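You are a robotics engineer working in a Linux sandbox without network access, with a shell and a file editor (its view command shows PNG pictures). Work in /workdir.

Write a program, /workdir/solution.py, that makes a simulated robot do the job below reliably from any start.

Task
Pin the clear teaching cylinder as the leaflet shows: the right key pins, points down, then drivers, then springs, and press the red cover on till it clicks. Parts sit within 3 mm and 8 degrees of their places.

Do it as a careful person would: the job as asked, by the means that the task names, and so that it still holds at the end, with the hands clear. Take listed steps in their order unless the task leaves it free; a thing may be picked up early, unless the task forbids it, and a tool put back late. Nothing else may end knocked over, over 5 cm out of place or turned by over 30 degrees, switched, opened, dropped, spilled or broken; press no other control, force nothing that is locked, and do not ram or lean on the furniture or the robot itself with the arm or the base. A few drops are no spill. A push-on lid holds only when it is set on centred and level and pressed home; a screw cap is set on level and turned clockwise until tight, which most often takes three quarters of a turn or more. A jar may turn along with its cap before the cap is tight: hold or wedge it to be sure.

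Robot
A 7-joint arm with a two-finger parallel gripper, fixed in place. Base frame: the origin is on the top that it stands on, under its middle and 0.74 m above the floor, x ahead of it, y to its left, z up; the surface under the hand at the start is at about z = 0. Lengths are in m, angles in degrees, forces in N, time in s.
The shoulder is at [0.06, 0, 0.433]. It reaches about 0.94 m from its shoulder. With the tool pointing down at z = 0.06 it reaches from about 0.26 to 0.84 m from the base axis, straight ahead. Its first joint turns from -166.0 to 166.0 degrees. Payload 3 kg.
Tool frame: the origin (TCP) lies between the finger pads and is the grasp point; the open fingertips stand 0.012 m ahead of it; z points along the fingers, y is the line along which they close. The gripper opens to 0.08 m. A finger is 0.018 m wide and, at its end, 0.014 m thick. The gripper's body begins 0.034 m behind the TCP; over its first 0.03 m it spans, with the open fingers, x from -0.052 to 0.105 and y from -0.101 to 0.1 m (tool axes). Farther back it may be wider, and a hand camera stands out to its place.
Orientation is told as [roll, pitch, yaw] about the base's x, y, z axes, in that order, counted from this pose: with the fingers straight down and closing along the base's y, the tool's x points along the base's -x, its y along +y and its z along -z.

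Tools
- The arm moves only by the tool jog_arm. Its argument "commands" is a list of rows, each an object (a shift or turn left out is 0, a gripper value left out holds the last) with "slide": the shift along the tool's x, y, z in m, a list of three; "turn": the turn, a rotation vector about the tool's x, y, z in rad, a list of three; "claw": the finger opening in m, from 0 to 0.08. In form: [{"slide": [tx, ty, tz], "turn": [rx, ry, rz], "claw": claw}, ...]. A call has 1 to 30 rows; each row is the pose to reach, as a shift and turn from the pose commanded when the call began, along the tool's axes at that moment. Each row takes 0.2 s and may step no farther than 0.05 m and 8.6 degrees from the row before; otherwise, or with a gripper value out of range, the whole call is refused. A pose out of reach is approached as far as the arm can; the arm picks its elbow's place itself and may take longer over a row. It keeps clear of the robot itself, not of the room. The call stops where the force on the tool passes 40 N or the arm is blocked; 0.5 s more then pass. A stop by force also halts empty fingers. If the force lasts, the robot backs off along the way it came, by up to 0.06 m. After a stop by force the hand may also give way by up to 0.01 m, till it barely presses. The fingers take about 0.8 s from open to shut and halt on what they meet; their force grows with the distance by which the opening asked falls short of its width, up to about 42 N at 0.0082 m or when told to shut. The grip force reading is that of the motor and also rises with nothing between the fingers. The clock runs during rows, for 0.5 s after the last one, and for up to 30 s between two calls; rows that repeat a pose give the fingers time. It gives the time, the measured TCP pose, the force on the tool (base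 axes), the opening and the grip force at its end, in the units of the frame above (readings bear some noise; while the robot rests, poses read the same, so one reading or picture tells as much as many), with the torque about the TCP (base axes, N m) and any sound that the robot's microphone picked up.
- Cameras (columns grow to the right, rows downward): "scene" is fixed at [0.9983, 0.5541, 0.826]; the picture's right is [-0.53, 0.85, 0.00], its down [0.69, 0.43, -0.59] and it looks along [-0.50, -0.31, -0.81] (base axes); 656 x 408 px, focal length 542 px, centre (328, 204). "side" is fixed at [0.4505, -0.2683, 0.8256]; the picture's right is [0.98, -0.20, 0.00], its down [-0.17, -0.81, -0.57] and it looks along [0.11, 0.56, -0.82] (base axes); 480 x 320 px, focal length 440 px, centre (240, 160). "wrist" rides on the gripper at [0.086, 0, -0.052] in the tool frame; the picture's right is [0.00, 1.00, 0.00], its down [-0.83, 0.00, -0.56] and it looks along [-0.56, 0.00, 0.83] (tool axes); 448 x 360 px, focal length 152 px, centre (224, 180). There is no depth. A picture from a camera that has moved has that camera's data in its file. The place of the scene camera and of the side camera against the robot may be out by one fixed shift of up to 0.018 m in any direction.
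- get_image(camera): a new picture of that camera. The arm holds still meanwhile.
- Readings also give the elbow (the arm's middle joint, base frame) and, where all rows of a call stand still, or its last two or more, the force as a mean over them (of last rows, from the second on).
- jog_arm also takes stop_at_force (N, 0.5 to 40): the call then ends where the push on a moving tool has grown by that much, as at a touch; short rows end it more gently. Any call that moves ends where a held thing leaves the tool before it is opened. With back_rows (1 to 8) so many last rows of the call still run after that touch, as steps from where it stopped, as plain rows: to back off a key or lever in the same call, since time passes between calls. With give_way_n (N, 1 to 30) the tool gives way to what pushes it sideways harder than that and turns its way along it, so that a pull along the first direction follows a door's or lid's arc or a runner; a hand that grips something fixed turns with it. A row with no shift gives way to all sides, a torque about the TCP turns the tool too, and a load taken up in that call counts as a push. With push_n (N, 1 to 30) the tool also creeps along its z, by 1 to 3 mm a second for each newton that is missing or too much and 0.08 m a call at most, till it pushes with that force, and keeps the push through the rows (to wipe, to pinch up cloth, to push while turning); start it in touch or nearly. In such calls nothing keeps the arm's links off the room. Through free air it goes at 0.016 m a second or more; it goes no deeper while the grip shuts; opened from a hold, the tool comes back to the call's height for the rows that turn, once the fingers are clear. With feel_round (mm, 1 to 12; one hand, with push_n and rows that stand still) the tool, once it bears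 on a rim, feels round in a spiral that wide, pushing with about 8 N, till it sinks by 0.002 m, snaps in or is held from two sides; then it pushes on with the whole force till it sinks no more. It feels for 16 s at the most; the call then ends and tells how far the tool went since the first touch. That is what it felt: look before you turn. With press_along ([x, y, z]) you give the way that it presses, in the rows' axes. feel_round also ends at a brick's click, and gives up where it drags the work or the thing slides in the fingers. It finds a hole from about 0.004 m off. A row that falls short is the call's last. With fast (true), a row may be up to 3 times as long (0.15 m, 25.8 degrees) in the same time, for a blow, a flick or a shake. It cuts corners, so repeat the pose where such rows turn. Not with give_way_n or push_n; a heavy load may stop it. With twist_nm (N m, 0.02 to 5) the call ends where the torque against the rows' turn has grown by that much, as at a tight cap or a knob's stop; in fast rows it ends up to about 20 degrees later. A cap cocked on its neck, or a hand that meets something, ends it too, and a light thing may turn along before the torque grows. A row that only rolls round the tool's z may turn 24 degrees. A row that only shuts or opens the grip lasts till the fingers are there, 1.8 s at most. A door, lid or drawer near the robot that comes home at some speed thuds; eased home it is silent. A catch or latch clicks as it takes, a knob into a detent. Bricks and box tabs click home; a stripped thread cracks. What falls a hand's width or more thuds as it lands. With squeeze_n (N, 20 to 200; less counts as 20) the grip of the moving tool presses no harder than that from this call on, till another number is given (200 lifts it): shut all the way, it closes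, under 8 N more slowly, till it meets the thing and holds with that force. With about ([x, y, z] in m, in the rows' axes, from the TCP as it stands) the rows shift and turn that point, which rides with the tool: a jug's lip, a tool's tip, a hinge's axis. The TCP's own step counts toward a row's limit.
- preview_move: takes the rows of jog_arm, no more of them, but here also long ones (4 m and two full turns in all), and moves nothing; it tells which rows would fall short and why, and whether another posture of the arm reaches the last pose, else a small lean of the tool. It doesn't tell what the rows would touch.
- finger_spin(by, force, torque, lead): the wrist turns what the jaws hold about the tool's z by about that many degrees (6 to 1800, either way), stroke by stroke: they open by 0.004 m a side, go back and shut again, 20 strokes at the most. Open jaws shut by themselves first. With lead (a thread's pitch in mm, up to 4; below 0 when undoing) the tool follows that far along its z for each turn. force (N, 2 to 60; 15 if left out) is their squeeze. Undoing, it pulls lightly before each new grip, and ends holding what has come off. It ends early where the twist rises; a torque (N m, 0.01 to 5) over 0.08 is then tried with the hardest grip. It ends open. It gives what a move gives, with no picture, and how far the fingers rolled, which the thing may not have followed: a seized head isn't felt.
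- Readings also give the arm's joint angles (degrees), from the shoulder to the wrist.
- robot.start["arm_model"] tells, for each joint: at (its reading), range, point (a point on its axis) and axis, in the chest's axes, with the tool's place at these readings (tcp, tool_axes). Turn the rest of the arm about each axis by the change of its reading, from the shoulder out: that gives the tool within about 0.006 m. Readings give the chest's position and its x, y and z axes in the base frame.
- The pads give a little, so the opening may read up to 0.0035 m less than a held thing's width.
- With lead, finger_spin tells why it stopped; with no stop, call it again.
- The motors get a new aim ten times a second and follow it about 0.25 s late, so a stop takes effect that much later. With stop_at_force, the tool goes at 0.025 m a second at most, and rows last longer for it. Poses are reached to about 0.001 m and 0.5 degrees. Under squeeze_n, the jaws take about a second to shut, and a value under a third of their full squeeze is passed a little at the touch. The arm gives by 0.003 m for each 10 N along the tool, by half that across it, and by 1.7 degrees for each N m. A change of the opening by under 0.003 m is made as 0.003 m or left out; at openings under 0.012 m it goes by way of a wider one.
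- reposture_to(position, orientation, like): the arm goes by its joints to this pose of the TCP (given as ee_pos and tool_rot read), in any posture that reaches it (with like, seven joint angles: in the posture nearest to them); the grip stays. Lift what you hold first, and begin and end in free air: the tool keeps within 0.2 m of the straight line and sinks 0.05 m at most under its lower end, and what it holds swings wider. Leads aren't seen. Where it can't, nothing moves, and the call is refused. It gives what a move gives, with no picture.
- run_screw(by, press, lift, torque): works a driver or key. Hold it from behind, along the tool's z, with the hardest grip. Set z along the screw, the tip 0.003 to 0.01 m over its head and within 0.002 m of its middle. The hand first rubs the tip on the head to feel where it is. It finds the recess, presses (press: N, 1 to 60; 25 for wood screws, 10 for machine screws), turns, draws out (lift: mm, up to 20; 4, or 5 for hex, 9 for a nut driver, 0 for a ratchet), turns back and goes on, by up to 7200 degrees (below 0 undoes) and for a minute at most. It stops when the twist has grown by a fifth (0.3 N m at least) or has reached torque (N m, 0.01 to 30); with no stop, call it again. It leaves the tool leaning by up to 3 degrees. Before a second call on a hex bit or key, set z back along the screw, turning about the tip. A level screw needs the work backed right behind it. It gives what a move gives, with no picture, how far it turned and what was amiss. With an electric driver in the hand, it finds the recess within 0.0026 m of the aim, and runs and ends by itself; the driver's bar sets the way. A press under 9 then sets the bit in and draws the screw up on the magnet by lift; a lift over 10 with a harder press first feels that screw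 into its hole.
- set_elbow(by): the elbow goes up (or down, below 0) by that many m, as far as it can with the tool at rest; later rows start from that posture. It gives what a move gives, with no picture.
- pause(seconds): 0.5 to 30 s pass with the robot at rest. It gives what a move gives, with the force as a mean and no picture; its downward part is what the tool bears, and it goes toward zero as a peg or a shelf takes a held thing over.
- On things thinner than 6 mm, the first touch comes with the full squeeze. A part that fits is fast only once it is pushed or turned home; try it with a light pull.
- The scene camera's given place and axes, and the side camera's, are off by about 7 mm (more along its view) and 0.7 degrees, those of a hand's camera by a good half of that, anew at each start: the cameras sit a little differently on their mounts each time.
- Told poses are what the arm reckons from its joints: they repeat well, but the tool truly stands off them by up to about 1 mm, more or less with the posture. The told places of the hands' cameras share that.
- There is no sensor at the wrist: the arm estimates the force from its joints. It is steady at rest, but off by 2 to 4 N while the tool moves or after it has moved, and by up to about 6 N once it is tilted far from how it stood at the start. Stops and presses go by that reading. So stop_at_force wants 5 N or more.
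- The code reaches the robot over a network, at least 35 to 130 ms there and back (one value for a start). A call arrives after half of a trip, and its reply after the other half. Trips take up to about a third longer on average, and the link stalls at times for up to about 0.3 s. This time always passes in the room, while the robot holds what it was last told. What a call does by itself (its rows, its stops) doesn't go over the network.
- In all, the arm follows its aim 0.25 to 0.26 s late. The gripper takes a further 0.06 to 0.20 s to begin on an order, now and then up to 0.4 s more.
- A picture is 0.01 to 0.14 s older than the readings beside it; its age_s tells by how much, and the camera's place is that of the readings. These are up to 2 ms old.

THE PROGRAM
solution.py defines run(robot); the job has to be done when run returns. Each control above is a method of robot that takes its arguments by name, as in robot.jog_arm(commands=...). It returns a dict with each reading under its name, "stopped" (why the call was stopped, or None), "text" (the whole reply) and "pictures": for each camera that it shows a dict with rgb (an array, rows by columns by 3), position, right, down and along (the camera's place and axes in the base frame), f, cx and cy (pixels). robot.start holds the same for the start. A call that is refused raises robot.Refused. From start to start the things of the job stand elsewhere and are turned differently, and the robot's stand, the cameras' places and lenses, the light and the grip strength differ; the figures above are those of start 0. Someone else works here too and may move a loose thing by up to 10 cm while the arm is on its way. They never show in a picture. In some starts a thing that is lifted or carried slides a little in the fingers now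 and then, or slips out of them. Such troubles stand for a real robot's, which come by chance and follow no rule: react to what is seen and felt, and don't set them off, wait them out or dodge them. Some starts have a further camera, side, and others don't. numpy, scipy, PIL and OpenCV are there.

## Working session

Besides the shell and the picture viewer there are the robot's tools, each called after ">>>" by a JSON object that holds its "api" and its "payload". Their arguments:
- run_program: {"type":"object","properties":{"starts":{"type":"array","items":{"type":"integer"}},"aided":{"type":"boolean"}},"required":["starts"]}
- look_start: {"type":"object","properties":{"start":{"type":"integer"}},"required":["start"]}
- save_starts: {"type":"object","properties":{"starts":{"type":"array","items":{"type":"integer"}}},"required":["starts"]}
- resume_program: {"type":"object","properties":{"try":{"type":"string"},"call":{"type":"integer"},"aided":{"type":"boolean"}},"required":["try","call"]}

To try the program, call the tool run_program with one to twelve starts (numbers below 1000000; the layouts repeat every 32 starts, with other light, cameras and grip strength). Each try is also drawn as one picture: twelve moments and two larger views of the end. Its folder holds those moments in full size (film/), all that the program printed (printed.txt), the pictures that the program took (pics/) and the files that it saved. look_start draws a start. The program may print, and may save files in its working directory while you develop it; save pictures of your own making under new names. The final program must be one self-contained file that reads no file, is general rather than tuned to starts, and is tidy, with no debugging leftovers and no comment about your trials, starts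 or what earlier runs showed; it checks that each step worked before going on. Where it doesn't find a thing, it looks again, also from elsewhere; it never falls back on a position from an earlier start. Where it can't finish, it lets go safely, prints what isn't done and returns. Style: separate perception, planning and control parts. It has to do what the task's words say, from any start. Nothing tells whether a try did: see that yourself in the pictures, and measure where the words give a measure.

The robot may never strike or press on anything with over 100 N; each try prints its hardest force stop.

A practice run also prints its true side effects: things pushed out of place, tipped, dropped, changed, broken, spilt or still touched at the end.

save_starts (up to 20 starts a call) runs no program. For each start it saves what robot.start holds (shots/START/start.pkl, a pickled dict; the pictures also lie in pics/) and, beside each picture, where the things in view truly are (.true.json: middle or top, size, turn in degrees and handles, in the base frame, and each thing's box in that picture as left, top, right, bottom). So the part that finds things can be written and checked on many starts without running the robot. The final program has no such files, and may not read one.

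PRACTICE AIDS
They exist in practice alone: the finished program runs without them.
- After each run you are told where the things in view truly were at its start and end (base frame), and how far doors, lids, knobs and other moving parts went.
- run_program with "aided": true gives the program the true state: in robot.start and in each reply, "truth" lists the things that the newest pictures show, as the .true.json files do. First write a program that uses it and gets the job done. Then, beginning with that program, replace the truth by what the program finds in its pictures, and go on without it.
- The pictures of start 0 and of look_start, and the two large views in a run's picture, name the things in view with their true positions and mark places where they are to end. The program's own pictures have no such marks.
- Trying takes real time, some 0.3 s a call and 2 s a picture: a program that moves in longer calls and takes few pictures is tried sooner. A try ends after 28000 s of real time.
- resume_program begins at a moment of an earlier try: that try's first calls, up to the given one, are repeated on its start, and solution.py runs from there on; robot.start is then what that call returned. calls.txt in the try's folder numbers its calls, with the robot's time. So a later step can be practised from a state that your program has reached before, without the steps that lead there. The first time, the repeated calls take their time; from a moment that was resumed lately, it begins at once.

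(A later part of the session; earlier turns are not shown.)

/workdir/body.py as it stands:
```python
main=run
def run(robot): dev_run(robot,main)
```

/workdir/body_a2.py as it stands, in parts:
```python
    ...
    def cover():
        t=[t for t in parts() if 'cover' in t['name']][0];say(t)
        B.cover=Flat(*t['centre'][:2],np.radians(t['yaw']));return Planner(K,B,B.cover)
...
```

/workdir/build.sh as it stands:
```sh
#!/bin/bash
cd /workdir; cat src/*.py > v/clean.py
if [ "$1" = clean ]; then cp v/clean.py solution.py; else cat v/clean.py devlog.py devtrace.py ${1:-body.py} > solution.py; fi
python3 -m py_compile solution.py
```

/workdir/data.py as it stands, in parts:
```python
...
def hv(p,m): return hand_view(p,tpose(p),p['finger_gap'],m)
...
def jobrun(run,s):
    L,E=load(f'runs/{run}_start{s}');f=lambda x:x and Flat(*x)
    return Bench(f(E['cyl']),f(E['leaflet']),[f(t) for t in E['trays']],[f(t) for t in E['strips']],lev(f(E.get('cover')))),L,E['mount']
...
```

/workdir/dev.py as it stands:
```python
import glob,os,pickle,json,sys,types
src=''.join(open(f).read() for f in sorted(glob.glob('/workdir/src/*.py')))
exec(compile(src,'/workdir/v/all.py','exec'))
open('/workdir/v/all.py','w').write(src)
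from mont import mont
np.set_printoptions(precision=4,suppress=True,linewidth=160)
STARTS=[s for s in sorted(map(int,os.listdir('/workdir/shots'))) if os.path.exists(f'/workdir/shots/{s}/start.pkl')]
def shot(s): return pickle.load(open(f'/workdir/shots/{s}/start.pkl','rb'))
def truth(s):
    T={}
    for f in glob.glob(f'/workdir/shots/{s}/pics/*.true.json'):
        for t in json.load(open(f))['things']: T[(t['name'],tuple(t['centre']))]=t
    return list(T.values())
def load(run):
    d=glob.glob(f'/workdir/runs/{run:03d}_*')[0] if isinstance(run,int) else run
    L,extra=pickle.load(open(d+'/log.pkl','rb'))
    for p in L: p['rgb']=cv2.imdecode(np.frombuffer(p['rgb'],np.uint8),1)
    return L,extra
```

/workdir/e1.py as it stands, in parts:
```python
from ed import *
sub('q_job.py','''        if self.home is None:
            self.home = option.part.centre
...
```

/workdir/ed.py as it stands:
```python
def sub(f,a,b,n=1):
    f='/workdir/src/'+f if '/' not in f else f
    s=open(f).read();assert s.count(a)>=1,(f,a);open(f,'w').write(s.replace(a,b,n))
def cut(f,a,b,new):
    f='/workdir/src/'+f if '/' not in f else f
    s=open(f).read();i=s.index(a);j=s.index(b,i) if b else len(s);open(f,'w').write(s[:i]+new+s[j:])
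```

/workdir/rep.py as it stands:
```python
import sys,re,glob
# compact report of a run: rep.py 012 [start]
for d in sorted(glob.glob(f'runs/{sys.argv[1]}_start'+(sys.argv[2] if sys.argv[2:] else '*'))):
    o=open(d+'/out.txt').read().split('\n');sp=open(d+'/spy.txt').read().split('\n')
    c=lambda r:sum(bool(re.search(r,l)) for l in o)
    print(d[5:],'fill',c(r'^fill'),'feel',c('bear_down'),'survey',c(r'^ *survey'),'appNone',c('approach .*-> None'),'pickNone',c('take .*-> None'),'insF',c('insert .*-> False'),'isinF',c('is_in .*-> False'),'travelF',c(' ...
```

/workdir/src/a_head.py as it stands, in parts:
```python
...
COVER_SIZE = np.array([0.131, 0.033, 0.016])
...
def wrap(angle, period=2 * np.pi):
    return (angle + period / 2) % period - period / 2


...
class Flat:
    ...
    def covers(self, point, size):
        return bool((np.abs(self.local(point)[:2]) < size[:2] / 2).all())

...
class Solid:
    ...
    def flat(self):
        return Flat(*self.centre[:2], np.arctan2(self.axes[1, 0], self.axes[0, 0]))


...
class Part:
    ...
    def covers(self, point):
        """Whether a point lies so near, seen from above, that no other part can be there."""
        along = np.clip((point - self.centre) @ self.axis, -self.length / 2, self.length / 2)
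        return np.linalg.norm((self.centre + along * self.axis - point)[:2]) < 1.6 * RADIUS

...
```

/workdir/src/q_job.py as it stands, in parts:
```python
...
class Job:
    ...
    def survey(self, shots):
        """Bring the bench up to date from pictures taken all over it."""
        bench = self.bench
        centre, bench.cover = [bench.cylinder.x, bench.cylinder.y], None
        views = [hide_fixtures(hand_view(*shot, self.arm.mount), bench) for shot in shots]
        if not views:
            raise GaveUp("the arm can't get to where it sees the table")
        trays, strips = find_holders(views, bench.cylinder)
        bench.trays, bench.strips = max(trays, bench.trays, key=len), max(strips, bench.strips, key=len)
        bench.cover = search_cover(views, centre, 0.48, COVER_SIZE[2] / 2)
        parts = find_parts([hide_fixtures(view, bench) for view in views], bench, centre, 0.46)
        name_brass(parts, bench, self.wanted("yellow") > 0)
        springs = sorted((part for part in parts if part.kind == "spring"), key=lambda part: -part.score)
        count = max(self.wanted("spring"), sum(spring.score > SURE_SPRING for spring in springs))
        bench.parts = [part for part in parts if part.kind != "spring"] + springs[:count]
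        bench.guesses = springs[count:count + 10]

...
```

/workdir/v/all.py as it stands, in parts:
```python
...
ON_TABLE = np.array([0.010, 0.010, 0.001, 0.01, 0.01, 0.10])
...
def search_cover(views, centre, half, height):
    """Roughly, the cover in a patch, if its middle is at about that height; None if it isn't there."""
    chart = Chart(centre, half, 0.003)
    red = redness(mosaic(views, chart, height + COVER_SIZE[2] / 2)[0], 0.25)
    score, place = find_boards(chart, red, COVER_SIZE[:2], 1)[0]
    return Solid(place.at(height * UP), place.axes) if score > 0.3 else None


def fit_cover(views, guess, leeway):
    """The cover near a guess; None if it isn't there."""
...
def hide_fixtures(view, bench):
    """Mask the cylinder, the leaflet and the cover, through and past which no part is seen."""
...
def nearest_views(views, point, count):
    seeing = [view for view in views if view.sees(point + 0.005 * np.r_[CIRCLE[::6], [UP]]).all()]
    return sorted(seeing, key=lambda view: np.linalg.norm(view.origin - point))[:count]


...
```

```bash
cd /workdir; python3 rep.py 024; for s in 11 4 12 1; do echo == $s; grep -c " rep " runs/024_start$s/spy.txt; grep -n "False\|-> None" runs/024_start$s/out.txt | grep -v "check_cyl\|^[0-9]*:fill\|survey\|lower\|bear_down\|let_go" | cut -c1-190 | head -30; done; grep check_cyl runs/024_start1/out.txt | grep -o "#[0-9]*-\|F([^)]*)" | paste - - | awk '{print $1,$2,$3}' | tr '\n' ';'
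```

```text
024_start1 fill 15 feel 9 survey 1 appNone 0 pickNone 0 insF 0 isinF 0 travelF 0 moveF 0 elbow 0 heard [('348', 'snap')] hard [] left [] []
024_start11 fill 15 feel 9 survey 1 appNone 1 pickNone 1 insF 0 isinF 0 travelF 0 moveF 0 elbow 0 heard [('384', 'snap')] hard [('1', '40')] left [] []
024_start12 fill 15 feel 5 survey 1 appNone 0 pickNone 0 insF 0 isinF 0 travelF 0 moveF 0 elbow 0 heard [('331', 'snap')] hard [('1', '40')] left [] []
024_start4 fill 15 feel 7 survey 4 appNone 4 pickNone 0 insF 2 isinF 0 travelF 2 moveF 3 elbow 0 heard [('178', 'thud'), ('375', 'thud'), ('538', 'snap')] hard [('1', '40')] left ['178', '375', '490'] []
== 11
34
5:prepare #0-36 -> None
16:  approach #54-62 pinch[red_170(246.4 788.1 7.0 0.58) P(247.0 789.2 16.0|245 16 0) g41] red_170(246.4 788.1 7.0 0.58) -> None
18:  take #70-72 pinch[red_165?(247.1 783.1 7.0 0.58) P(247.8 784.1 16.0|233 16 0) g42] -> None
144:   approach_cover #343-348 P(188.0 778.7 29.4|81 -10 0) 0.0000 -> None S(175.6 776.6 8.2|0.2 -0.0 166.4) true [0.176, 0.776, 0.008] yaw 166.0 tilt 0 z [0.0, 0.016]
145:  drag_cover #343-348 P(188.0 778.7 29.4|81 -10 0) P(181.0 736.3 28.2|81 -1 0) -> None S(175.6 776.6 8.2|0.2 -0.0 166.4) true [0.176, 0.776, 0.008] yaw 166.0 tilt 0 z [0.0, 0.016]
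147: move_cover #343-349 -> None
151:  drag_cover #349-357 P(175.5 775.4 29.6|82 -10 0) P(169.1 732.9 28.3|82 -1 0) -> None S(168.4 727.1 8.0|0.0 0.0 173.3) true [0.17, 0.731, 0.008] yaw 166.0 tilt 0 z [0.0, 0.016]
153: move_cover #349-358 -> None
154:   approach_cover #358-362 P(168.4 727.1 16.0|173 0 0) 0.0480 -> None S(168.8 731.7 8.4|0.0 0.4 166.3) true [0.17, 0.731, 0.008] yaw 166.0 tilt 0 z [0.0, 0.016]
155:  take_cover #358-362 opt[None P(168.4 727.1 16.0|173 0 0) g48] -> None
157: move_cover #358-363 -> None
163:  seat_cover #369-378 S(0.7 0.1 7.9|-179.7 -0.8 179.8) -> None
165: move_cover #363-379 -> None
166: find_cover #379-381 -> None S(165.2 465.2 130.1|0.3 0.8 90.0) true [0.165, 0.465, 0.129] yaw 90.0 tilt 0 z [0.121, 0.137]
168: press_cover #381-385 -> None
169: find_cover #385-388 -> None S(165.0 465.5 130.0|0.2 0.9 89.9) true [0.165, 0.465, 0.129] yaw 90.0 tilt 0 z [0.121, 0.137]
170:put_cover_on #343-388 -> None
172:stand_clear #388-390 -> None
== 4
50
5:prepare #0-35 -> None
73:   move #177-178 P(514.9 279.1 180.0|135 -0 0) -> False P(449.2 157.4 179.1|69 0 0) [-0.2, -0.5, 1.8] the held thing left the tool
74:  travel #177-178 P(514.9 279.1 180.0|135 -0 0) -> False
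75: insert #177-178 driver_-180^-90(-0.6 -0.0 10.9 0.60) 2 -> False
99:  approach #262-272 opt[driver_28(388.2 -17.9 7.0 0.68) P(397.4 -13.0 17.0|28 37 0) g28] driver_28(388.2 -17.9 7.0 0.68) -> None
108:  approach #293-301 opt[spring(779.4 258.6 12.0 0.68) P(779.4 258.6 22.0|45 0 0) g28] spring(779.4 258.6 12.0 0.68) -> None
125:  approach #336-344 opt[spring(454.4 82.9 16.0 0.57) P(454.4 82.9 26.0|45 0 0) g28] spring(454.4 82.9 16.0 0.57) -> None
137:   move #374-375 P(529.4 294.6 180.0|135 0 0) -> False P(600.1 302.7 179.7|101 0 -0) [0.4, 0.1, 0.6] the held thing left the tool
138:  travel #374-375 P(529.4 294.6 180.0|135 0 0) -> False
139: insert #374-375 spring_-0^-90(0.1 -0.0 10.5 0.71) 3 -> False
156:  approach #440-451 opt[spring_-15(515.2 25.2 7.0 0.63) P(525.2 22.6 17.0|-15 37 0) g28] spring_-15(515.2 25.2 7.0 0.63) -> None
168:  drag_cover #474-483 P(677.8 509.0 30.4|64 -20 0) P(687.0 468.4 28.3|64 -2 0) -> None S(692.3 473.7 8.0|0.0 0.0 22.4) true [0.692, 0.474, 0.008] yaw -157.0 tilt 0 z [0.0, 0.016]
170: move_cover #474-484 -> None
172:    move #489-490 P(690.5 473.8 32.0|23 -10 -0) P(690.5 473.8 180.0|23 -10 -0) -> False P(690.9 473.2 120.0|23 -10 -0) [0.1, -0.7, 2.1] the held thing left the tool
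173:   lift #489-490 -> False
174:  take_cover #484-490 opt[None P(691.0 473.1 17.4|22 -10 0) g48] -> None
176: move_cover #484-492 -> None
179: find_cover #492-513 -> None S(691.9 473.0 8.0|0.0 0.0 23.9) true [0.692, 0.473, 0.008] yaw -156.0 tilt 0 z [0.0, 0.016]
188:  seat_cover #519-530 S(-0.2 -1.0 10.1|179.9 -10.1 -179.9) -> None
190: move_cover #513-531 -> None
191: find_cover #531-533 -> None S(513.8 279.8 129.5|-0.2 0.3 45.0) true [0.514, 0.28, 0.129] yaw -135.0 tilt 0 z [0.121, 0.137]
194: press_cover #533-539 -> None
195: find_cover #539-542 -> None S(513.9 279.9 128.5|-0.2 0.1 45.0) true [0.514, 0.28, 0.128] yaw -135.0 tilt 0 z [0.12, 0.136]
196:put_cover_on #474-542 -> None
198:stand_clear #542-544 -> None
== 12
23
5:prepare #0-34 -> None
141:  seat_cover #315-323 S(0.4 -0.1 8.8|179.9 -0.4 -0.3) -> None
143: move_cover #307-324 -> None
144: find_cover #324-326 -> None S(406.3 315.5 129.2|0.5 0.4 45.1) true [0.406, 0.315, 0.129] yaw 45.0 tilt 0 z [0.121, 0.137]
147: press_cover #326-332 -> None
148: find_cover #332-335 -> None S(406.5 315.5 129.4|0.0 0.3 45.3) true [0.406, 0.316, 0.129] yaw 45.0 tilt 0 z [0.121, 0.137]
149:put_cover_on #307-335 -> None
151:stand_clear #335-337 -> None
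== 1
26
5:prepare #0-34 -> None
143:  drag_cover #316-325 P(843.6 -268.1 30.4|-19 -20 0) P(816.4 -235.0 29.4|-19 -10 0) -> None S(812.9 -235.2 8.0|0.0 0.0 158.5) true [0.818, -0.237, 0.008] yaw 159.0 tilt 0 z [0.0, 0.016]
145: move_cover #316-326 -> None
151:  seat_cover #332-340 S(0.5 0.6 9.9|-179.9 10.1 0.1) -> None
153: move_cover #326-341 -> None
154: find_cover #341-343 -> None S(560.4 -213.9 129.7|0.4 0.8 0.1) true [0.56, -0.214, 0.129] yaw -180.0 tilt 0 z [0.121, 0.137]
157: press_cover #343-349 -> None
158: find_cover #349-352 -> None S(560.3 -213.9 128.6|-0.2 0.8 0.0) true [0.56, -0.214, 0.128] yaw -180.0 tilt 0 z [0.12, 0.136]
159:put_cover_on #316-352 -> None
161:stand_clear #352-354 -> None
#46- F(565.3 -214.9;#52- F(561.6 -213.8;#62- F(561.7 -214.0;#68- F(561.8 -214.1;#82- F(561.7 -213.8;#87- F(561.9 -213.7;#102- F(562.2 -213.9;#108- F(561.7 -214.2;#122- F(562.0 -213.9;#127- F(561.8 -214.0;#139- F(561.7 -213.7;#144- F(561.9 -213.8;#157- F(561.8 -213.7;#162- F(561.8 -213.8;#174- F(562.1 -213.7;#179- F(562.0 -213.8;#191- F(561.9 -213.9;#196- F(561.8 -214.0;#213- F(562.1 -214.0;#219- F(562.2 -214.1;#233- F(561.9 -214.0;#239- F(560.2 -213.9;#253- F(560.2 -214.2;#259- F(560.2 -213.9;#273- F(560.5 -213.9;#278- F(560.5 -214.2;#290- F(560.4 -214.0;#296- F(560.3 -214.2;#311- F(560.4 -213.6;#316- F(560.5 -213.7;#334- F(559.9 -214.2;
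```

```bash
cd /workdir && sed -n 4,22p runs/024_start11/out.txt | cut -c1-760; echo; sed -n '76,78p;99,100p;108,109p;125,126p;140,143p' runs/024_start4/out.txt | cut -c1-560; cat src/e_cover.py src/f_parts.py
```

```text
 survey #36-36 [12] -> None F(164.7 465.3 90.0) S(188.2 779.9 8.0|0.0 0.0 161.2) 1 2 blue(327.6 328.0 15.5 0.67) green(258.1 545.6 18.0 0.49) red(264.1 458.6 15.0 0.53) purple(381.1 318.9 17.0 0.62) orange_72(267.6 413.4 17.0 0.50) driver(179.2 232.4 15.0 0.46) driver(263.0 228.4 15.0 0.49) yellow(261.4 503.1 16.5 0.38) pink(310.8 527.0 22.5 0.25) driver(221.2 230.4 15.0 0.48) driver(136.9 234.4 15.0 0.44) red_170(246.4 788.1 7.0 0.58) green_-34^37(-167.4 931.7 18.8 0.26) driver(304.9 226.4 15.0 0.40) spring(69.0 619.3 12.0 0.66) spring(188.0 615.6 16.0 0.65) spring(232.4 720.4 12.0 0.65) spring(271.8 615.3 16.0 0.62) spring(229.8 615.9 16.0 0.61)
prepare #0-36 -> None
  approach #36-43 opt[green(258.1 545.6 18.0 0.49) P(258.6 545.6 31.0|180 -7 0) g28] green(258.1 545.6 18.0 0.49) -> opt[green(257.2 545.5 18.0 0.49) P(257.7 545.5 31.0|180 -7 0) g28] err [-0.8 -0.5  0.1] green 
  take #43-45 opt[green(257.2 545.5 18.0 0.49) P(257.7 545.5 31.0|180 -7 0) g28] -> green_180^-83(1.3 0.0 12.8 0.49)
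 fetch #36-46 green 0 -> green_180^-83(1.3 0.0 12.8 0.49)
  check_cylinder #48-48  -> None F(165.2 465.0 90.1) inhand [ 1.9  0.6 12.8] tilt 0
  lower #49-50 P(165.6 423.0 142.5|180 -7 0) -> False P(165.6 423.6 151.0|180 -7 0) [-1.5, 0.6, 3.4] 
  bear_down #50-51 -> False P(164.9 422.9 141.6|180 -7 0) [1.5, 0.4, 2.1] it sank and bears again, or is held from two sides
 insert #46-53 green_180^-83(1.3 0.0 12.8 0.49) 0 -> True
  check_cylinder #54-54  -> None F(165.4 465.3 90.1)
 is_in #53-54 green 0 -> True
fill #36-54 green 0 -> None
  approach #54-62 pinch[red_170(246.4 788.1 7.0 0.58) P(247.0 789.2 16.0|245 16 0) g41] red_170(246.4 788.1 7.0 0.58) -> None
  approach #62-70 pinch[red_170?(247.0 783.2 7.0 0.58) P(247.7 784.2 16.0|237 16 0) g42] red_170?(247.0 783.2 7.0 0.58) -> pinch[red_165?(247.1 783.1 7.0 0.58) P(247.8 784.1 16.0|233 16 0) g42] err [32.8 45.5 10.5] red sp
  take #70-72 pinch[red_165?(247.1 783.1 7.0 0.58) P(247.8 784.1 16.0|233 16 0) g42] -> None
  let_go #72-74 -> None
  approach #74-82 opt[red(264.1 458.6 15.0 0.53) P(264.6 458.5 26.5|173 -7 0) g28] red(264.1 458.6 15.0 0.53) -> opt[red(262.6 457.8 15.0 0.53) P(263.1 457.7 26.5|173 -7 0) g28] err [-2.4 -0.5  0.3] red ke
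  take #82-84 opt[red(262.6 457.8 15.0 0.53) P(263.1 457.7 26.5|173 -7 0) g28] -> red_-180^-83(1.2 0.0 11.8 0.53)
 fetch #54-85 red 1 -> red_-180^-83(1.2 0.0 11.8 0.53)

 let_go #178-180 -> None
 tour #180-199 -> [8]
 survey #199-199 [8] -> None F(514.5 279.5 45.0) S(685.0 512.7 8.0|0.0 0.0 27.0) 1 2 orange(535.4 152.1 9.5 0.29) driver_50^47(463.4 163.9 11.8 0.61) driver(394.2 142.1 15.0 0.53) pink(649.1 192.2 22.5 0.36) driver(363.0 170.0 15.0 0.48) spring(779.4 258.6 12.0 0.68) spring(561.5 438.2 12.0 0.64) spring(639.0 373.2 16.0 0.58) spring(454.4 82.9 16.0 0.57) spring(669.1 343.0 16.0 0.55) spring(698.9 313.5 16.0 0.55) spring(424.4 111.2 16.0 0.50)
  approach #262-272 opt[driver_28(388.2 -17.9 7.0 0.68) P(397.4 -13.0 17.0|28 37 0) g28] driver_28(388.2 -17.9 7.0 0.68) -> None
  approach #272-280 opt[driver_28(388.9 -12.9 7.0 0.69) P(398.1 -8.1 17.0|28 37 0) g28] driver_28(388.9 -12.9 7.0 0.69) -> opt[driver_26(389.2 -13.1 7.0 0.69) P(398.5 -8.5 17.0|26 37 0) g28] err [-0.1 -0.1 -0.1] brass 
  approach #293-301 opt[spring(779.4 258.6 12.0 0.68) P(779.4 258.6 22.0|45 0 0) g28] spring(779.4 258.6 12.0 0.68) -> None
  approach #301-309 opt[spring(561.5 438.2 12.0 0.64) P(561.5 438.2 22.0|112 0 0) g28] spring(561.5 438.2 12.0 0.64) -> opt[spring(561.2 438.2 12.0 0.76) P(561.2 438.2 22.0|112 0 0) g28] err [-0.1 -0.3  0. ] pin sp
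  approach #336-344 opt[spring(454.4 82.9 16.0 0.57) P(454.4 82.9 26.0|45 0 0) g28] spring(454.4 82.9 16.0 0.57) -> None
  approach #344-352 opt[spring(669.1 343.0 16.0 0.55) P(669.1 343.0 26.0|60 0 0) g28] spring(669.1 343.0 16.0 0.55) -> opt[spring(668.4 342.6 16.0 0.71) P(668.4 342.6 26.0|60 0 0) g28] err [ 0.1 -0.5  0. ] pin sp
 let_go #375-377 -> None
 tour #377-395 -> [8]
 survey #395-395 [8] -> None F(514.6 279.6 45.2) S(682.1 510.1 8.0|0.0 0.0 27.0) 1 2 orange(536.0 147.7 13.5 0.57) pink(649.6 189.8 22.5 0.29) spring_42(726.6 391.5 7.0 0.66) spring(855.3 321.9 12.0 0.62)
 all_on_table #395-395 spring -> True
# ---- The cover ----------------------------------------------------------------

# By about how much the cover may be off a guess: along its axes, then about them.
ON_TABLE = np.array([0.010, 0.010, 0.001, 0.01, 0.01, 0.10])
IN_HAND = np.array([0.004, 0.0003, 0.002, 0.005, 0.03, 0.005])
ANYHOW = np.array([0.010, 0.010, 0.005, 0.15, 0.05, 0.10])


def redness(rgb, full):
    """From 0 for the picture's usual colour to 1 where red stands out by the share `full`."""
    share = (rgb[..., 0] - rgb[..., 1]) / (rgb[..., 0] + rgb[..., 1] + 10)
    return np.clip((share - np.median(share[rgb[..., 0] > 0])) / full, 0, 1)


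def search_cover(views, centre, half, height):
    """Roughly, the cover in a patch, if its middle is at about that height; None if it isn't there."""
    chart = Chart(centre, half, 0.003)
    red = redness(mosaic(views, chart, height + COVER_SIZE[2] / 2)[0], 0.25)
    score, place = find_boards(chart, red, COVER_SIZE[:2], 1)[0]
    return Solid(place.at(height * UP), place.axes) if score > 0.3 else None


def fit_cover(views, guess, leeway):
    """The cover near a guess; None if it isn't there."""
    coarse = [100 * redness(view.rgb, 0.14) for view in views]
    fine = [view.rgb[..., 0] - view.rgb[..., 1:].mean(2) for view in views]
    stages = (coarse, 14, 4.0), (coarse, 6, 1.5), (fine, 2, 0.6), (fine, 1.5, 0.3)
    cover, misses = fit_outline(views, stages, guess, COVER_CORNERS, leeway)
    return cover if (misses < 0.8).mean() > 0.7 else None


def refit_cover(view, guess):
    """The cover where it has been put down or has fallen."""
    is_on_table = guess.centre[2] < COVER_SIZE[2] / 2 + 0.002
    return (is_on_table and fit_cover([view], guess, ON_TABLE)) or fit_cover([view], guess, ANYHOW)


# ---- Pins and springs -----------------------------------------------------------

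LEANING = [np.cos(rise) * way + np.sin(rise) * UP for rise in np.radians([25, 50]) for way in CIRCLE[::2]]
YELLOW = 72         # a brass part with more yellowness is taken for the yellow key pin
SURE_SPRING = 0.47  # empty sockets and stains score less than that as springs


def hide_fixtures(view, bench):
    """Mask the cylinder, the leaflet and the cover, through and past which no part is seen."""
    cylinder = bench.cylinder
    view.hide(cylinder.at(grid((-0.063, 0.063), (-0.014, 0.014), (0.05, TOP_Z + 0.001))))
    for centre, disc, offset in (
            (BARREL_CENTRE, CIRCLE[::3, ::-1] * (BARREL_RADIUS + 0.003), [BARREL_LENGTH / 2, 0, 0]),
            (BOW_CENTRE, CIRCLE[::3, [0, 2, 1]] * (BOW_RADIUS + 0.004), [0, 0.005, 0])):
        view.hide(cylinder.at(centre + np.r_[disc + offset, disc - offset]))
    if bench.leaflet:
        view.hide(leaflet_corners(bench.leaflet, 0.01))
    if bench.cover:
        view.hide(bench.cover.at(COVER_CORNERS * [1.04, 1.15, 1.2]))
    return view


def weighted_quantile(values, weights, share):
    order = np.argsort(values, 0)
    sums = np.cumsum(np.take_along_axis(weights, order, 0), 0)
    index = np.take_along_axis(order, (sums < share * sums[-1]).sum(0)[None], 0)
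    return np.take_along_axis(values, index, 0)[0] * (sums[-1] > 0)


def search_spots(views, images, chart, heights, floor, count):
    """Places at which the images show a patch of a part's size from most sides."""
    scores = []
    for points in map(chart.points, heights):
        weights = np.array([view.sees(points) / ((points - view.origin) ** 2).sum(2) ** 2 for view in views])
        agreed = weighted_quantile(np.array([v.sample(i, points) for v, i in zip(views, images)]), weights, 0.35)
        scores.append(chart.mean_over(agreed, np.r_[0.002 * CIRCLE, 0.0045 * CIRCLE], 0.0)
                      - chart.mean_over(agreed, 0.016 * CIRCLE, 0.0))
    spots = chart.best_places(lambda yaw: np.max(scores, 0), [0.0], count, 0.014)
    return [place.at([0, 0, 0.012]) for score, place in spots if score > floor]


def nearest_views(views, point, count):
    seeing = [view for view in views if view.sees(point + 0.005 * np.r_[CIRCLE[::6], [UP]]).all()]
    return sorted(seeing, key=lambda view: np.linalg.norm(view.origin - point))[:count]


def colour_at(views, points):
    """The hue in degrees and the saturation of the strongest colour at some points, glare left out."""
    tints = np.concatenate([view.sample(view.tint, points) for view in views])
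    brightness = np.concatenate([view.sample(view.rgb, points).max(1) * view.sees(points) for view in views])
    weights = (tints ** 2).sum(1) * np.where(brightness < 240, brightness, brightness / 50)
    x, y = (weighted_quantile(column, weights, 0.5) for column in tints.T)
    return np.degrees(np.arctan2(y, x)), np.hypot(x, y)


def matches(view, image, part, shifts):
    """For each shift of a part, by how much an image is higher inside its outline than round it."""
    sunk = BOARD_Z - SOCKET_Z if part.stands and abs(part.foot[2] - SOCKET_Z) < 0.002 else 0.0
    local, normals = outline(view, part.solid, part.corners(sunk), 2.5)
    pixels = view.project(part.solid.at(local) + shifts[:, None])
    band = max(1.0, 0.0013 * view.scale(part.centre))
    depths = np.array([-2.6, -1.4, -0.6, 0.6, 1.4, 2.6])[:, None, None, None] * band
    values = read_pixels(image, pixels + depths * normals)
    seen = read_pixels(view.free, pixels + 0.6 * band * normals) > 0.99
    return ((values[:3].mean(0) - values[3:].mean(0)) * seen).sum(1) / np.maximum(seen.sum(1), len(local) / 2)


class PartFitter:
    """Fits a part of one kind to some views."""

    def __init__(self, views, kind):
        self.views, self.images = views, [view.evidence(kind) for view in views]

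    def best_shift(self, part, shifts, steepness=0):
        weights = np.array([view.scale(part.centre) * unit(view.origin - part.centre)[2] ** steepness
                            for view in self.views])
        scores = [matches(view, image, part, shifts) for view, image in zip(self.views, self.images)]
        scores = weights @ scores / weights.sum()
        return replace(part.moved(shifts[scores.argmax()]), score=float(scores.max()))

    def slide(self, parts, reach, step):
        """The best fit among the given parts, each shifted on its level; one that leans, in height too."""
        steps = np.arange(-reach, reach + step / 2, step)
        return max((self.best_shift(part, grid(steps, steps, [-step, 0.0, step] if part.leans else [0.0]))
                    for part in parts), key=lambda fit: fit.score)

    def refine(self, part, reach):
        """The best fit near a part that is known to stand, to lie or to lean."""
        for step, swing in ((0.001, 8.0), (0.0004, 3.0), (0.00015, 1.5)):
            swings = [0.0] if part.stands else np.radians([-swing, 0.0, swing])
            turned = [part.swung(*angles) for angles in itertools.product(swings, [0.0] if part.lies else swings)]
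            part = self.slide(turned, reach, step)
            reach = 1.5 * step
        return part

    def from_above(self, part):
        """A part's score in the steepest views: these tell its posture, for its sides mirror the table."""
        return self.best_shift(part, grid(*[(-0.001, 0, 0.001)] * 2, [0.0]), steepness=6).score

    def settle(self, kind, spot, bench, reach=0.008):
        """The best fit near a spot: standing, else lying, else leaning, any way round."""
        fits = []
        for axes in ([UP], CIRCLE[:12], LEANING):
            part = self.slide([bench.resting(Part(kind, spot, axis)) for axis in axes], reach, 0.002)
            fits.append(self.refine(part if axes is LEANING else bench.resting(part), 0.002))
        standing, lying, leaning = map(self.from_above, fits)
        if leaning > max(1.3 * standing, 1.1 * lying) and 0.25 < fits[2].axis[2] < 0.82:
            return fits[2]
        return fits[1] if lying > 1.1 * standing else fits[0]


def point_first(views, part):
    """A lying key pin, turned so that its point is where the best side view shows it."""
    if part.kind not in KEY_PINS or not part.lies:
        return part
    view = max(views, key=lambda v: v.scale(part.centre) * unit(v.origin - part.centre)[2] ** 2)
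    images, leeway = [100 * view.evidence(part.kind)], np.array([0.0007, 0.002, 0.002, 0.05, 0.01, 0.001])
    this, other = (np.minimum(fit_outline([view], ((images, 3, 1.0), (images, 1.5, 0.4)),
                                          way.solid, way.corners(), leeway)[1], 1.5).mean()
                   for way in (part, part.reversed()))
    return replace(part if this <= other else part.reversed(), is_doubtful=abs(this - other) < 0.08)


def colour_of(views, part):
    return colour_at(views, part.head - np.linspace(0.001, 0.012, 5)[:, None] * part.axis)


def nearest_kind(hue):
    return min(HUE, key=lambda kind: abs(wrap(HUE[kind] - hue, 360)))


def fit_pin(views, spot, bench):
    """The coloured pin or the driver at a spot; None if there is none."""
    kind = nearest_kind(colour_at(views, spot + np.linspace(-0.004, 0.026, 9)[:, None] * UP)[0])
    for _ in range(2):
        part = PartFitter(views, kind).settle(kind, spot, bench)
        hue, saturation = colour_of(views, part)
        kind, spot = nearest_kind(hue), part.centre
        if kind == part.kind:
            break
    if part.score < 0.2 or saturation < 0.22:
        return None
    if kind in ("yellow", "driver"):  # alike in hue, but the key pin is brighter and longer
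        fitter = PartFitter(views, kind)
        pin, driver = (fitter.refine(bench.resting(replace(part, kind=k)), 0.003) for k in ("yellow", "driver"))
        yellowness = hue + 50 * saturation + 100 * (pin.score / driver.score - 1)
        part = replace(pin if yellowness > YELLOW else driver, yellowness=yellowness)
    return replace(point_first(views, part), is_doubtful=False)


def fit_spring(views, spot, bench):
    part = PartFitter(views, "spring").settle("spring", spot, bench)
    if any(place.covers(part.centre, size) for place, size in bench.dark_boards) or part.leans:
        part.score *= 0.75  # printed figures and empty sockets look like these, too
    return part if part.score > 0.22 and colour_of(views, part)[1] < 0.3 else None


def find_parts(views, bench, centre, half):
    """The pins and springs that some views show in a patch of the table."""
    chart, parts = Chart(centre, half, 0.002), []
    colours, wires = [np.linalg.norm(view.tint, axis=2) for view in views], [view.wire for view in views]
    for fit, spots in ((fit_pin, search_spots(views, colours, chart, (0.011, 0.021, 0.031), 0.06, 30)),
                       (fit_spring, search_spots(views, wires, chart, (0.011, 0.019), 0.12, 40))):
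        for spot in spots:
            near = nearest_views(views, spot, 6)
            if len(near) >= min(2, len(views)) and not any(part.covers(spot) for part in parts):
                part = fit(near, spot, bench)
                if part and not any(other.covers(part.centre) for other in parts):
                    parts.append(part)
    return parts


def name_brass(parts, bench, has_yellow):
    """Make the labels agree with the count: five drivers and, while it is out, one yellow key pin."""
    def likeness(part):
        return part.yellowness - 100 * any(old.kind == "driver" and old.covers(part.centre) for old in bench.parts)

    brass = sorted((part for part in parts if part.kind in ("yellow", "driver")), key=likeness, reverse=True)
    for part in brass:
        is_yellow = has_yellow and part is brass[0] and (len(brass) > 5 or likeness(part) > YELLOW)
        part.kind = "yellow" if is_yellow else "driver"
        if part.stands:
            part.centre = bench.resting(part).centre


def refit_part(views, part, bench):
    """A part's exact place from near views, the last of them the nearest; None if it isn't there."""
    fitter, nearest = PartFitter(views, part.kind), PartFitter(views[-1:], part.kind)
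    fit = fitter.refine(part, 0.005)
    if len(views) > 1 and part.kind != "spring":  # a spring is too faint from above to tell its posture
        other = fitter.settle(part.kind, part.centre, bench)
        fit = other if part.leans or fitter.from_above(other) > 1.15 * fitter.from_above(fit) else fit
    near_fit = nearest.refine(fit, 0.003)
    if near_fit.score < (0.35 if part.kind == "spring" else 0.12):
        return None
    is_better = part.kind == "spring" or np.linalg.norm(near_fit.centre - fit.centre) > 0.0025
    return point_first(views, replace(near_fit if is_better else fit, score=max(part.score, near_fit.score)))


def shows_in_chamber(view, kind, index, cylinder):
    """Whether a part is seen through the cylinder's clear wall.  A spring also hides its driver's top."""
    def evidence(kind, depths=(0.0,)):
        head, face = seated(kind, index, cylinder).head, np.r_[0.002 * CIRCLE[::4], 0.004 * CIRCLE[::2]]
        return np.mean([view.sample(view.evidence(kind), head - depth * UP + face) for depth in depths])

    if kind == "spring":
        return evidence("spring", (0.0, 0.005, 0.010, 0.015)) - evidence("driver") > 0.42
    return evidence(kind) > 0.32
```

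```bash
cd /workdir && cat src/b_view.py src/d_fix.py
```

```text
# =============================================================================
# Perception
# =============================================================================

def read_pixels(image, pixels):
    """An image's values at fractional pixels; zero outside it."""
    pixels = np.atleast_2d(np.clip(pixels, -10, 1e4)).astype(np.float32)
    rows = pixels.reshape(-1, *pixels.shape[-2:])
    values = cv2.remap(image, rows[..., 0], rows[..., 1], cv2.INTER_LINEAR)
    return values.reshape(pixels.shape[:-1] + image.shape[2:])


class View:
    """A picture with its camera.  `mount` corrects the told place and axes."""

    def __init__(self, picture, mount=None, hidden=None):
        self.rgb = np.ascontiguousarray(picture["rgb"], dtype=np.float32)
        u, _, vt = np.linalg.svd(np.array([picture[k] for k in ("right", "down", "along")]).T)
        self.told = np.array(picture["position"], float), u @ vt
        self.f = picture["f"]
        self.centre = np.array([picture["cx"], picture["cy"]]) - 0.5
        self.free = np.ones(self.rgb.shape[:2], np.float32)
        if hidden is not None:
            self.free[hidden] = 0.0
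        self.set_mount(np.zeros(6) if mount is None else mount)

    def set_mount(self, mount):
        origin, axes = self.told
        self.origin = origin + axes @ mount[:3]
        self.axes = axes @ Rotation.from_rotvec(mount[3:]).as_matrix()

    def project(self, points):
        local = (np.asarray(points) - self.origin) @ self.axes
        return local[..., :2] / np.maximum(local[..., 2:], 1e-4) * self.f + self.centre

    def rays(self, pixels):
        xy = (np.asarray(pixels, float) - self.centre) / self.f
        return np.concatenate([xy, np.ones_like(xy[..., :1])], -1) @ self.axes.T

    def on_level(self, pixels, z):
        rays = self.rays(pixels)
        return self.origin + rays * (z - self.origin[2]) / np.minimum(rays[..., 2:], -1e-3)

    def scale(self, point):
        """Pixels for each metre at a point."""
        return self.f / max((point - self.origin) @ self.axes[:, 2], 1e-3)

    def sample(self, image, points):
        """The values of a picture-sized array where the points appear; zero outside."""
        return read_pixels(image, self.project(points))

    def sees(self, points):
        return self.sample(self.free, points) > 0.99

    def hide(self, points):
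        """Mask the part of the picture that a convex thing with these corners takes up."""
        depths = (points - self.origin) @ self.axes[:, 2] - 0.01
        cuts = [a + (b - a) * da / (da - db)
                for (a, da), (b, db) in itertools.combinations(zip(points, depths), 2) if da * db < 0]
        corners = np.array(list(points[depths > 0]) + cuts)
        if len(corners) > 2:
            cv2.fillConvexPoly(self.free, cv2.convexHull(np.round(self.project(corners)).astype(np.int32)), 0.0)

    @property
    def white(self):
        return self.rgb.min(2)

    @property
    def grey(self):
        return self.rgb.mean(2)

    @property
    def brass(self):
        return self.rgb @ np.array([0.7, 0.3, -1.0], np.float32)

    @cached_property
    def tint(self):
        """Colour as a plane vector: its direction is the hue, its length the saturation."""
        tint = self.rgb @ np.float32([[1, 0], [-0.5, 0.866], [-0.5, -0.866]])
        grey = self.grey
        levels, sample = grey[self.free > 0][::5], tint[self.free > 0][::5]
        bands = np.array_split(np.argsort(levels), 6)[:5]
        for channel in (0, 1):  # most things are grey: take off the cast that they have at each brightness
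            tint[..., channel] -= np.interp(grey, [np.median(levels[band]) for band in bands],
                                            [np.median(sample[band, channel]) for band in bands])
        return tint / (self.rgb.max(2, keepdims=True) + 10)

    @cached_property
    def wire(self):
        """High where thin dark and bright lines lie close together, as in a spring."""
        tone, disc = np.log(self.grey + 10), cv2.getStructuringElement(cv2.MORPH_ELLIPSE, (5, 5))
        lines = cv2.morphologyEx(tone, cv2.MORPH_CLOSE, disc) - cv2.morphologyEx(tone, cv2.MORPH_OPEN, disc)
        grain = np.median(lines[self.free > 0])
        return np.tanh(np.maximum(blur(lines, 0.6) - grain, 0) / (0.06 + 2.5 * grain))

    def evidence(self, kind):
        """From 0 to 1, how much each pixel looks like a part of that kind."""
        if kind == "spring":
            return self.wire
        along, across = np.moveaxis(self.tint @ turn("z", np.radians(HUE[kind]))[:2, :2], 2, 0)
        return np.tanh(np.maximum(along - 0.7 * np.abs(across), 0) / 0.3).astype(np.float32)


def blur(image, sigma):
    return cv2.GaussianBlur(image, (0, 0), sigma)


class Chart:
    """A square patch of a level plane, on which pictures are laid out as seen from above."""

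    def __init__(self, centre, half, cell):
        self.cell = cell
        self.corner = np.asarray(centre[:2]) - half
        steps = np.arange(int(2 * half / cell) + 1) * cell
        self.x, self.y = np.meshgrid(self.corner[0] + steps, self.corner[1] + steps)

    def points(self, z):
        return np.stack([self.x, self.y, np.full_like(self.x, z)], -1)

    def lay_out(self, view, image, z):
        return view.sample(image, self.points(z))

    def read(self, chart, points):
        cells = (points[:, :2] - self.corner) / self.cell
        return ndimage.map_coordinates(chart, cells.T[::-1], order=1)

    def mean_over(self, chart, local, yaw):
        """At each cell, the chart's mean over a pattern of points turned by yaw."""
        cells = np.round((local @ turn("z", yaw).T)[:, :2] / self.cell).astype(int)
        reach = np.abs(cells).max()
        kernel = np.zeros((2 * reach + 1, 2 * reach + 1), np.float32)
        np.add.at(kernel, (cells[:, 1] + reach, cells[:, 0] + reach), 1.0 / len(cells))
        return cv2.filter2D(chart, -1, kernel, borderType=cv2.BORDER_CONSTANT)

    def best_places(self, score_at, yaws, count, apart):
        """The best (score, place) pairs, no two of them nearer than `apart`."""
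        best = np.full(self.x.shape, -np.inf, np.float32)
        best_yaw = np.zeros_like(best)
        for yaw in yaws:
            score = score_at(yaw)
            best_yaw[score > best] = yaw
            best = np.maximum(best, score)
        places = []
        for _ in range(count):
            i = np.unravel_index(best.argmax(), best.shape)
            places.append((float(best[i]), Flat(self.x[i], self.y[i], float(best_yaw[i]))))
            best[np.hypot(self.x - self.x[i], self.y - self.y[i]) < apart] = -np.inf
        return places


def rectangle_rim(size, spacing, corner=0.002):
    """Points along a rectangle's sides, and the outward normals there."""
    points, normals = [], []
    for axis, sign in itertools.product((0, 1), (-1, 1)):
        reach = size[1 - axis] / 2 - corner
        for along in np.linspace(-reach, reach, max(3, int(2 * reach / spacing))):
            point, normal = np.zeros(3), np.zeros(3)
            point[axis], point[1 - axis], normal[axis] = sign * size[axis] / 2, along, sign
            points.append(point)
            normals.append(normal)
    return np.array(points), np.array(normals)


def ridge_offsets(profiles, step, width, reach):
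    """Offset and strength of the brightest line that crosses each profile."""
    sigma = width / step
    return peak_offsets(-ndimage.gaussian_filter1d(profiles, sigma, axis=1, order=2) * sigma ** 2,
                        step, reach)


def peak_offsets(response, step, reach):
    """Offset from the middle and height of each row's peak; no height if it has none."""
    middle, span = response.shape[1] // 2, int(round(reach / step))
    index = response[:, middle - span:middle + span + 1].argmax(1) + middle - span
    before, peak, after = (response[np.arange(len(index)), index + k] for k in (-1, 0, 1))
    fine = np.clip(0.5 * (before - after) / np.minimum(before - 2 * peak + after, -1e-6), -1, 1)
    return (index - middle + fine) * step, np.where((peak >= before) & (peak >= after), peak, 0.0)


@dataclass
class Marks:
    """Pixels at which the lines of a model were found, with the lines' normals."""
    local: np.ndarray
    pixels: np.ndarray
    normals: np.ndarray

    @staticmethod
    def found(view, local, points, normals, tangents, offsets, good):
        along = view.project(points + 1e-4 * tangents) - view.project(points)
        across = unit(np.stack([along[:, 1], -along[:, 0]], 1) + 1e-12)
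        pixels = view.project(points + offsets[:, None] * normals)
        return Marks(local[good], pixels[good], across[good])

    def misses(self, view, points):
        return ((view.project(points) - self.pixels) * self.normals).sum(1)


def robust_fit(residuals, start, scale=0.3):
    return least_squares(residuals, start, loss="cauchy", f_scale=scale, x_scale=1e-3, max_nfev=60).x


def outline(view, solid, corners, spacing):
    """Points of a convex thing (its own frame) on its outline in a view, and the normals there."""
    pixels = view.project(solid.at(corners))
    hull = cv2.convexHull(pixels.astype(np.float32), returnPoints=False)[:, 0]
    sides = pixels[np.roll(hull, -1)] - pixels[hull]
    ends = np.r_[0, np.cumsum(np.linalg.norm(sides, axis=1))]
    along = np.interp(np.linspace(0, ends[-1], int(np.clip(ends[-1] / spacing, 24, 300)), endpoint=False),
                      ends, np.arange(len(ends)))
    side, share = along.astype(int), (along % 1)[:, None]
    return (corners[hull[side]] * (1 - share) + corners[np.roll(hull, -1)[side]] * share,
            unit(sides[side, ::-1] * [1, -1] + 1e-12))


def mark_outline(view, image, solid, corners, reach):
    """Find where an image falls off across a thing's outline; also how many points were in sight."""
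    step = 0.25
    local, normals = outline(view, solid, corners, 2.0)
    pixels = view.project(solid.at(local))
    lines = pixels[:, None] + np.arange(-reach - 2, reach + 2.1, step)[None, :, None] * normals[:, None]
    falls = -ndimage.gaussian_filter1d(read_pixels(image, lines), 0.7 / step, axis=1, order=1) / step
    offsets, strength = peak_offsets(falls, step, reach)
    seen = (read_pixels(view.free, lines) > 0.99).all(1)
    good = seen & (strength > 4.0)
    return Marks(local[good], (pixels + offsets[:, None] * normals)[good], normals[good]), seen.sum()


def fit_outline(views, stages, guess, corners, leeway):
    """A convex thing near a guess, and by how many pixels each point of its outline is missed.

    The guess may be off by about `leeway` along and about its axes.  Each stage gives the
    views' images, how far from the outline to search in them, and the size of a fair miss.
    """
    def misses(x):
        solid = guess.changed(x * leeway)
        return np.concatenate([m.misses(view, solid.at(m.local)) for view, (m, _) in zip(views, found)])

    x = np.zeros(6)
    for images, reach, scale in stages:
        found = [mark_outline(view, image, guess.changed(x * leeway), corners, reach)
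                 for view, image in zip(views, images)]
        if sum(len(marks.local) for marks, _ in found) < 20:
            return guess, np.array([np.inf])
        for _ in range(3):
            weights = 1 / np.hypot(1, misses(x) / scale)
            x = least_squares(lambda x: np.r_[weights * misses(x), x], x).x
    unmarked = sum(seen - len(marks.local) for marks, seen in found)
    return guess.changed(x * leeway), np.r_[np.abs(misses(x)), [np.inf] * unmarked]


def hand_view(picture, pose, gap, mount):
    """A view from the hand camera, placed by the tool's pose, with the palm and the fingers masked."""
    def seated(origin, axes):
        return dict(picture, position=origin, right=axes[:, 0], down=axes[:, 1], along=axes[:, 2])

    bare = View(seated(CAMERA_PLACE, CAMERA_AXES), mount)
    hidden = np.zeros(bare.free.shape, np.uint8)
    hidden[int(bare.project([0.022, 0.0, -0.032])[1]):] = 1
    for side in (-1, 1):
        for part in (FINGER[:, 2] > -0.0091, FINGER[:, 2] < -0.0089):
            corners = bare.project((FINGER[part] + [0, gap / 2, 0]) * [1, side, 1])
            cv2.fillConvexPoly(hidden, cv2.convexHull(np.round(corners).astype(np.int32)), 1)
    margin = 5 if mount.any() else 15
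    return View(seated(pose.at(CAMERA_PLACE), pose.axes @ CAMERA_AXES), mount,
                cv2.dilate(hidden, np.ones((margin, margin), np.uint8)) > 0)


# ---- The leaflet, the tray and the strips -------------------------------------

def on_leaflet(flat_points):
    """From (across, up from the middle) on the sheet to the leaflet's frame."""
    rise = flat_points[:, 1] + LEAFLET_SIZE[1] / 2
    return np.stack([flat_points[:, 0], rise * np.sin(LEAFLET_LEAN), rise * np.cos(LEAFLET_LEAN)], 1)


def find_leaflet(views, centre):
    """The place of the leaflet's lower edge: a pale sheet that faces the work."""
    rim, normals = rectangle_rim(LEAFLET_SIZE, 0.02, 0.02)
    papers = [cv2.morphologyEx(v.rgb[..., :2].mean(2), cv2.MORPH_CLOSE, np.ones((3, 3))) for v in views]

    def scores(places, band):
        cos, sin = np.cos(places[:, 2:]), np.sin(places[:, 2:])
        ends = []
        for local in (on_leaflet(rim - band * normals), on_leaflet(rim + band * normals)):
            ends.append(np.stack([places[:, :1] + cos * local[:, 0] - sin * local[:, 1],
                                  places[:, 1:2] + sin * local[:, 0] + cos * local[:, 1],
                                  local[:, 2] + 0 * cos], -1))
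        total = 0.0
        for view, paper in zip(views, papers):
            inside, outside = (view.sample(paper, end) for end in ends)
            contrast = np.clip((inside - outside) / (inside + 1) / 0.2, -1, 1)
            total = total + (contrast * view.sees(ends[0]) * view.sees(ends[1])).mean(1)
        return total

    steps = np.arange(-0.42, 0.421, 0.02)
    places = grid(steps, steps, np.radians(np.arange(0, 360, 6.0)))
    away = np.sum(places[:, :2] * np.c_[-np.sin(places[:, 2]), np.cos(places[:, 2])], 1)
    places = places[(away > 0.07) & (np.hypot(places[:, 0], places[:, 1]) < 0.42)] + [*centre[:2], 0]
    for band, keep in ((0.02, 12), (0.01, 4), (0.005, 1)):
        score = np.concatenate([scores(chunk, band) for chunk in np.array_split(places, len(places) // 5000 + 1)])
        best = places[np.argsort(-score)[:keep]]
        near = np.linspace(-band, band, 7)
        places = (best[:, None] + grid(near, near, near * 4)).reshape(-1, 3)
    return Flat(*best[0])


def leaflet_corners(place, margin=0.0):
    """The sheet's corners, with a margin on all sides but the lower."""
    signs = np.array([(-1, -1), (1, -1), (1, 1), (-1, 1)])
    return place.at(on_leaflet(signs * (LEAFLET_SIZE / 2 + margin) + [0, margin]))


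def mosaic(views, chart, z):
    """The views' weighted median on a level plane, in which all that stands on it fades."""
    points = chart.points(z)
    colours = np.array([view.sample(view.rgb, points) for view in views])
    weights = np.array([view.sees(points) * unit(points - view.origin)[..., 2] ** 4 for view in views])
    order = np.argsort(colours.mean(3), 0)
    shares = np.cumsum(np.take_along_axis(weights, order, 0), 0)
    middle = np.take_along_axis(order, (shares < shares[-1] / 2).sum(0)[None], 0)
    return np.take_along_axis(colours, middle[..., None], 0)[0], shares[-1] > 1e-3


def find_boards(chart, contrast, size, count):
    """(score, place) of the rectangles in which a chart is higher than on each of their sides."""
    rim, normals = rectangle_rim(size, 0.004, 0.006)
    sides = [(normals == normal).all(1) for normal in np.unique(normals, axis=0)]
    smooth = blur(contrast, 0.7)

    def score_at(yaw):
        steps = [chart.mean_over(smooth, (rim - 0.004 * normals)[side], yaw)
                 - chart.mean_over(smooth, (rim + 0.004 * normals)[side], yaw) for side in sides]
        return np.prod(np.maximum(steps, 0), 0) ** 0.25

    def blurriness(x):
        inside, outside = (chart.read(smooth, Flat(x[0], x[1], 10 * x[2]).at(rim + band * normals))
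                           for band in (-0.002, 0.002))
        return -np.mean(inside - outside)

    boards = []
    for score, place in chart.best_places(score_at, np.radians(np.arange(0, 180, 3.0)), count, 0.07):
        start = np.array([place.x, place.y, place.yaw / 10])
        x = minimize(blurriness, start, method="Nelder-Mead",
                     options={"initial_simplex": start + 0.002 * np.eye(4, 3), "xatol": 1e-4}).x
        boards.append((score, Flat(x[0], x[1], 10 * x[2])))
    return boards


def find_holders(views, cylinder):
    """The places of the dark tray and of the pale strips, as far as they are seen."""
    chart = Chart([cylinder.x, cylinder.y], 0.42, 0.003)
    rgb, seen = mosaic(views, chart, BOARD_Z)
    grey = rgb.mean(2) + 5
    tone = np.log(grey / np.median(grey[seen])) * seen
    off_plate = (np.abs(cylinder.local(chart.points(0))[..., :2] - [PLATE_X, 0]) > PLATE_SIZE / 2).any(2)
    trays = find_boards(chart, np.clip(-tone / 0.3, -1, 1) * off_plate, TRAY_SIZE, 1)
    strips = find_boards(chart, np.clip(tone / 0.4, -1, 1), STRIP_SIZE, 2)
    return [place for score, place in trays if score > 0.3], [place for score, place in strips if score > 0.3]
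```

```bash
cd /workdir && cat > t80.py <<'E'
from data import *
import glob
for d in sorted(glob.glob('runs/01[79]_start*')+glob.glob('runs/024_*')):
    run,s=d[5:8],int(d.split('start')[1])
    B,L,m=jobrun(run,s)
    G=[];prev=-9
    for i,p in enumerate(L):
        if p['cam']=='wrist' and ('tour' in p['tag'] or 'circle' in p['tag']):
            if i-prev>1: G.append([])
            G[-1].append(p);prev=i
    o=[]
    for g in G[:4]:
        T=[t for p in g for t in (p['truth'] or []) if 'cover' in t['name']]
        B.cover=None;V=[hide_fixtures(hv(p,m),B) for p in g]
        c=search_cover(V,[B.cylinder.x,B.cylinder.y],.48,.008)
        if not T or c is None: o.append(str((len(T),c is not None)));continue
        t=T[-1];e=lambda c:'-' if c is None else '%.1f/%.1f'%(np.hypot(*(c.centre-t['centre'])[:2])*1e3,np.degrees(wrap(c.flat.yaw-np.radians(t['yaw']),np.pi)))
        o.append(e(c)+' '+' '.join(e(fit_cover(nearest_views(V,c.centre,n),c,ON_TABLE)) for n in (1,3)))
    print(run,s,' | '.join(o))
E
time python3 t80.py
```

```text
017 2 0.9/0.2 0.3/0.2 0.3/0.2 | 1.2/0.4 0.7/0.3 0.7/0.2 | 1.2/0.8 - -
017 20 5.6/-2.1 1.0/-0.5 1.3/-0.3
017 3 6.0/0.0 1.0/-0.2 0.9/-0.2 | 0.9/-0.0 0.3/-0.2 0.4/-0.2 | 1.7/2.5 1.5/0.5 1.0/-0.0
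017 5 1.2/-1.1 0.7/-0.6 0.7/-0.5 | 0.6/0.1 0.4/-0.7 0.5/-0.4 | 3.8/0.8 0.8/-0.4 1.0/-0.4
017 7 1.1/-1.8 - 1.0/0.7
017 9 2.2/0.7 - -
019 10 2.9/0.5 1.2/0.1 1.5/0.2 | 1.2/-5.4 6.4/1.6 -
019 11 3.8/-7.0 - 1.1/0.3 | 0.8/-0.2 1.0/0.6 0.8/0.3
019 12 1.9/-4.4 0.3/-0.3 0.6/-0.1
019 13 0.7/0.3 0.8/0.4 0.4/0.4 | 1.9/0.6 0.6/0.8 0.6/0.4 | 2.7/0.3 1.2/0.5 0.4/0.4
019 14 6.9/1.6 1.3/0.5 0.9/0.3
019 15 0.1/0.3 1.0/-0.3 0.9/-0.3 | 1.3/-0.2 0.7/-0.3 0.6/-0.3
019 4 1.0/-0.5 0.6/-0.2 0.9/-0.1 | 0.3/-0.1 0.4/-0.2 0.4/-0.2
019 8 1.1/-0.1 0.1/0.4 0.5/0.5 | 0.3/0.7 1.5/-0.2 0.7/-0.2
024 1 0.3/0.6 1.4/0.4 1.4/0.4
024 11 3.7/-6.8 0.9/0.7 1.2/0.4
024 12 2.1/-5.0 1.6/-0.2 1.7/-0.0
024 4 5.8/0.5 0.7/-0.1 1.0/-0.1 | 0.3/-0.2 0.3/-0.1 0.3/-0.1 | 4.1/-0.0 0.4/-0.2 1.2/-0.1 | 0.1/-0.1 0.1/-0.1 0.2/-0.1
real	2m16.201s
user	2m4.051s
sys	0m2.157s
```

```bash
cd /workdir && python3 - <<'E'
from ed import *
sub('q_job.py','''        bench.cover = search_cover(views, centre, 0.48, COVER_SIZE[2] / 2)
''','''        cover = search_cover(views, centre, 0.48, COVER_SIZE[2] / 2)
        bench.cover = cover and (fit_cover(nearest_views(views, cover.centre, 3), cover, ON_TABLE) or cover)
''')
sub('f_parts.py','''    if kind in ("yellow", "driver"):  # alike''','''    if kind == "red" and bench.cover and bench.cover.flat.covers(part.centre, COVER_SIZE + 0.03):
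        part.score *= 0.4  # it may be a corner of the cover
    if kind in ("yellow", "driver"):  # alike''')
E
./build.sh body.py; cp -r src src_024
```

```text
(no output)
```

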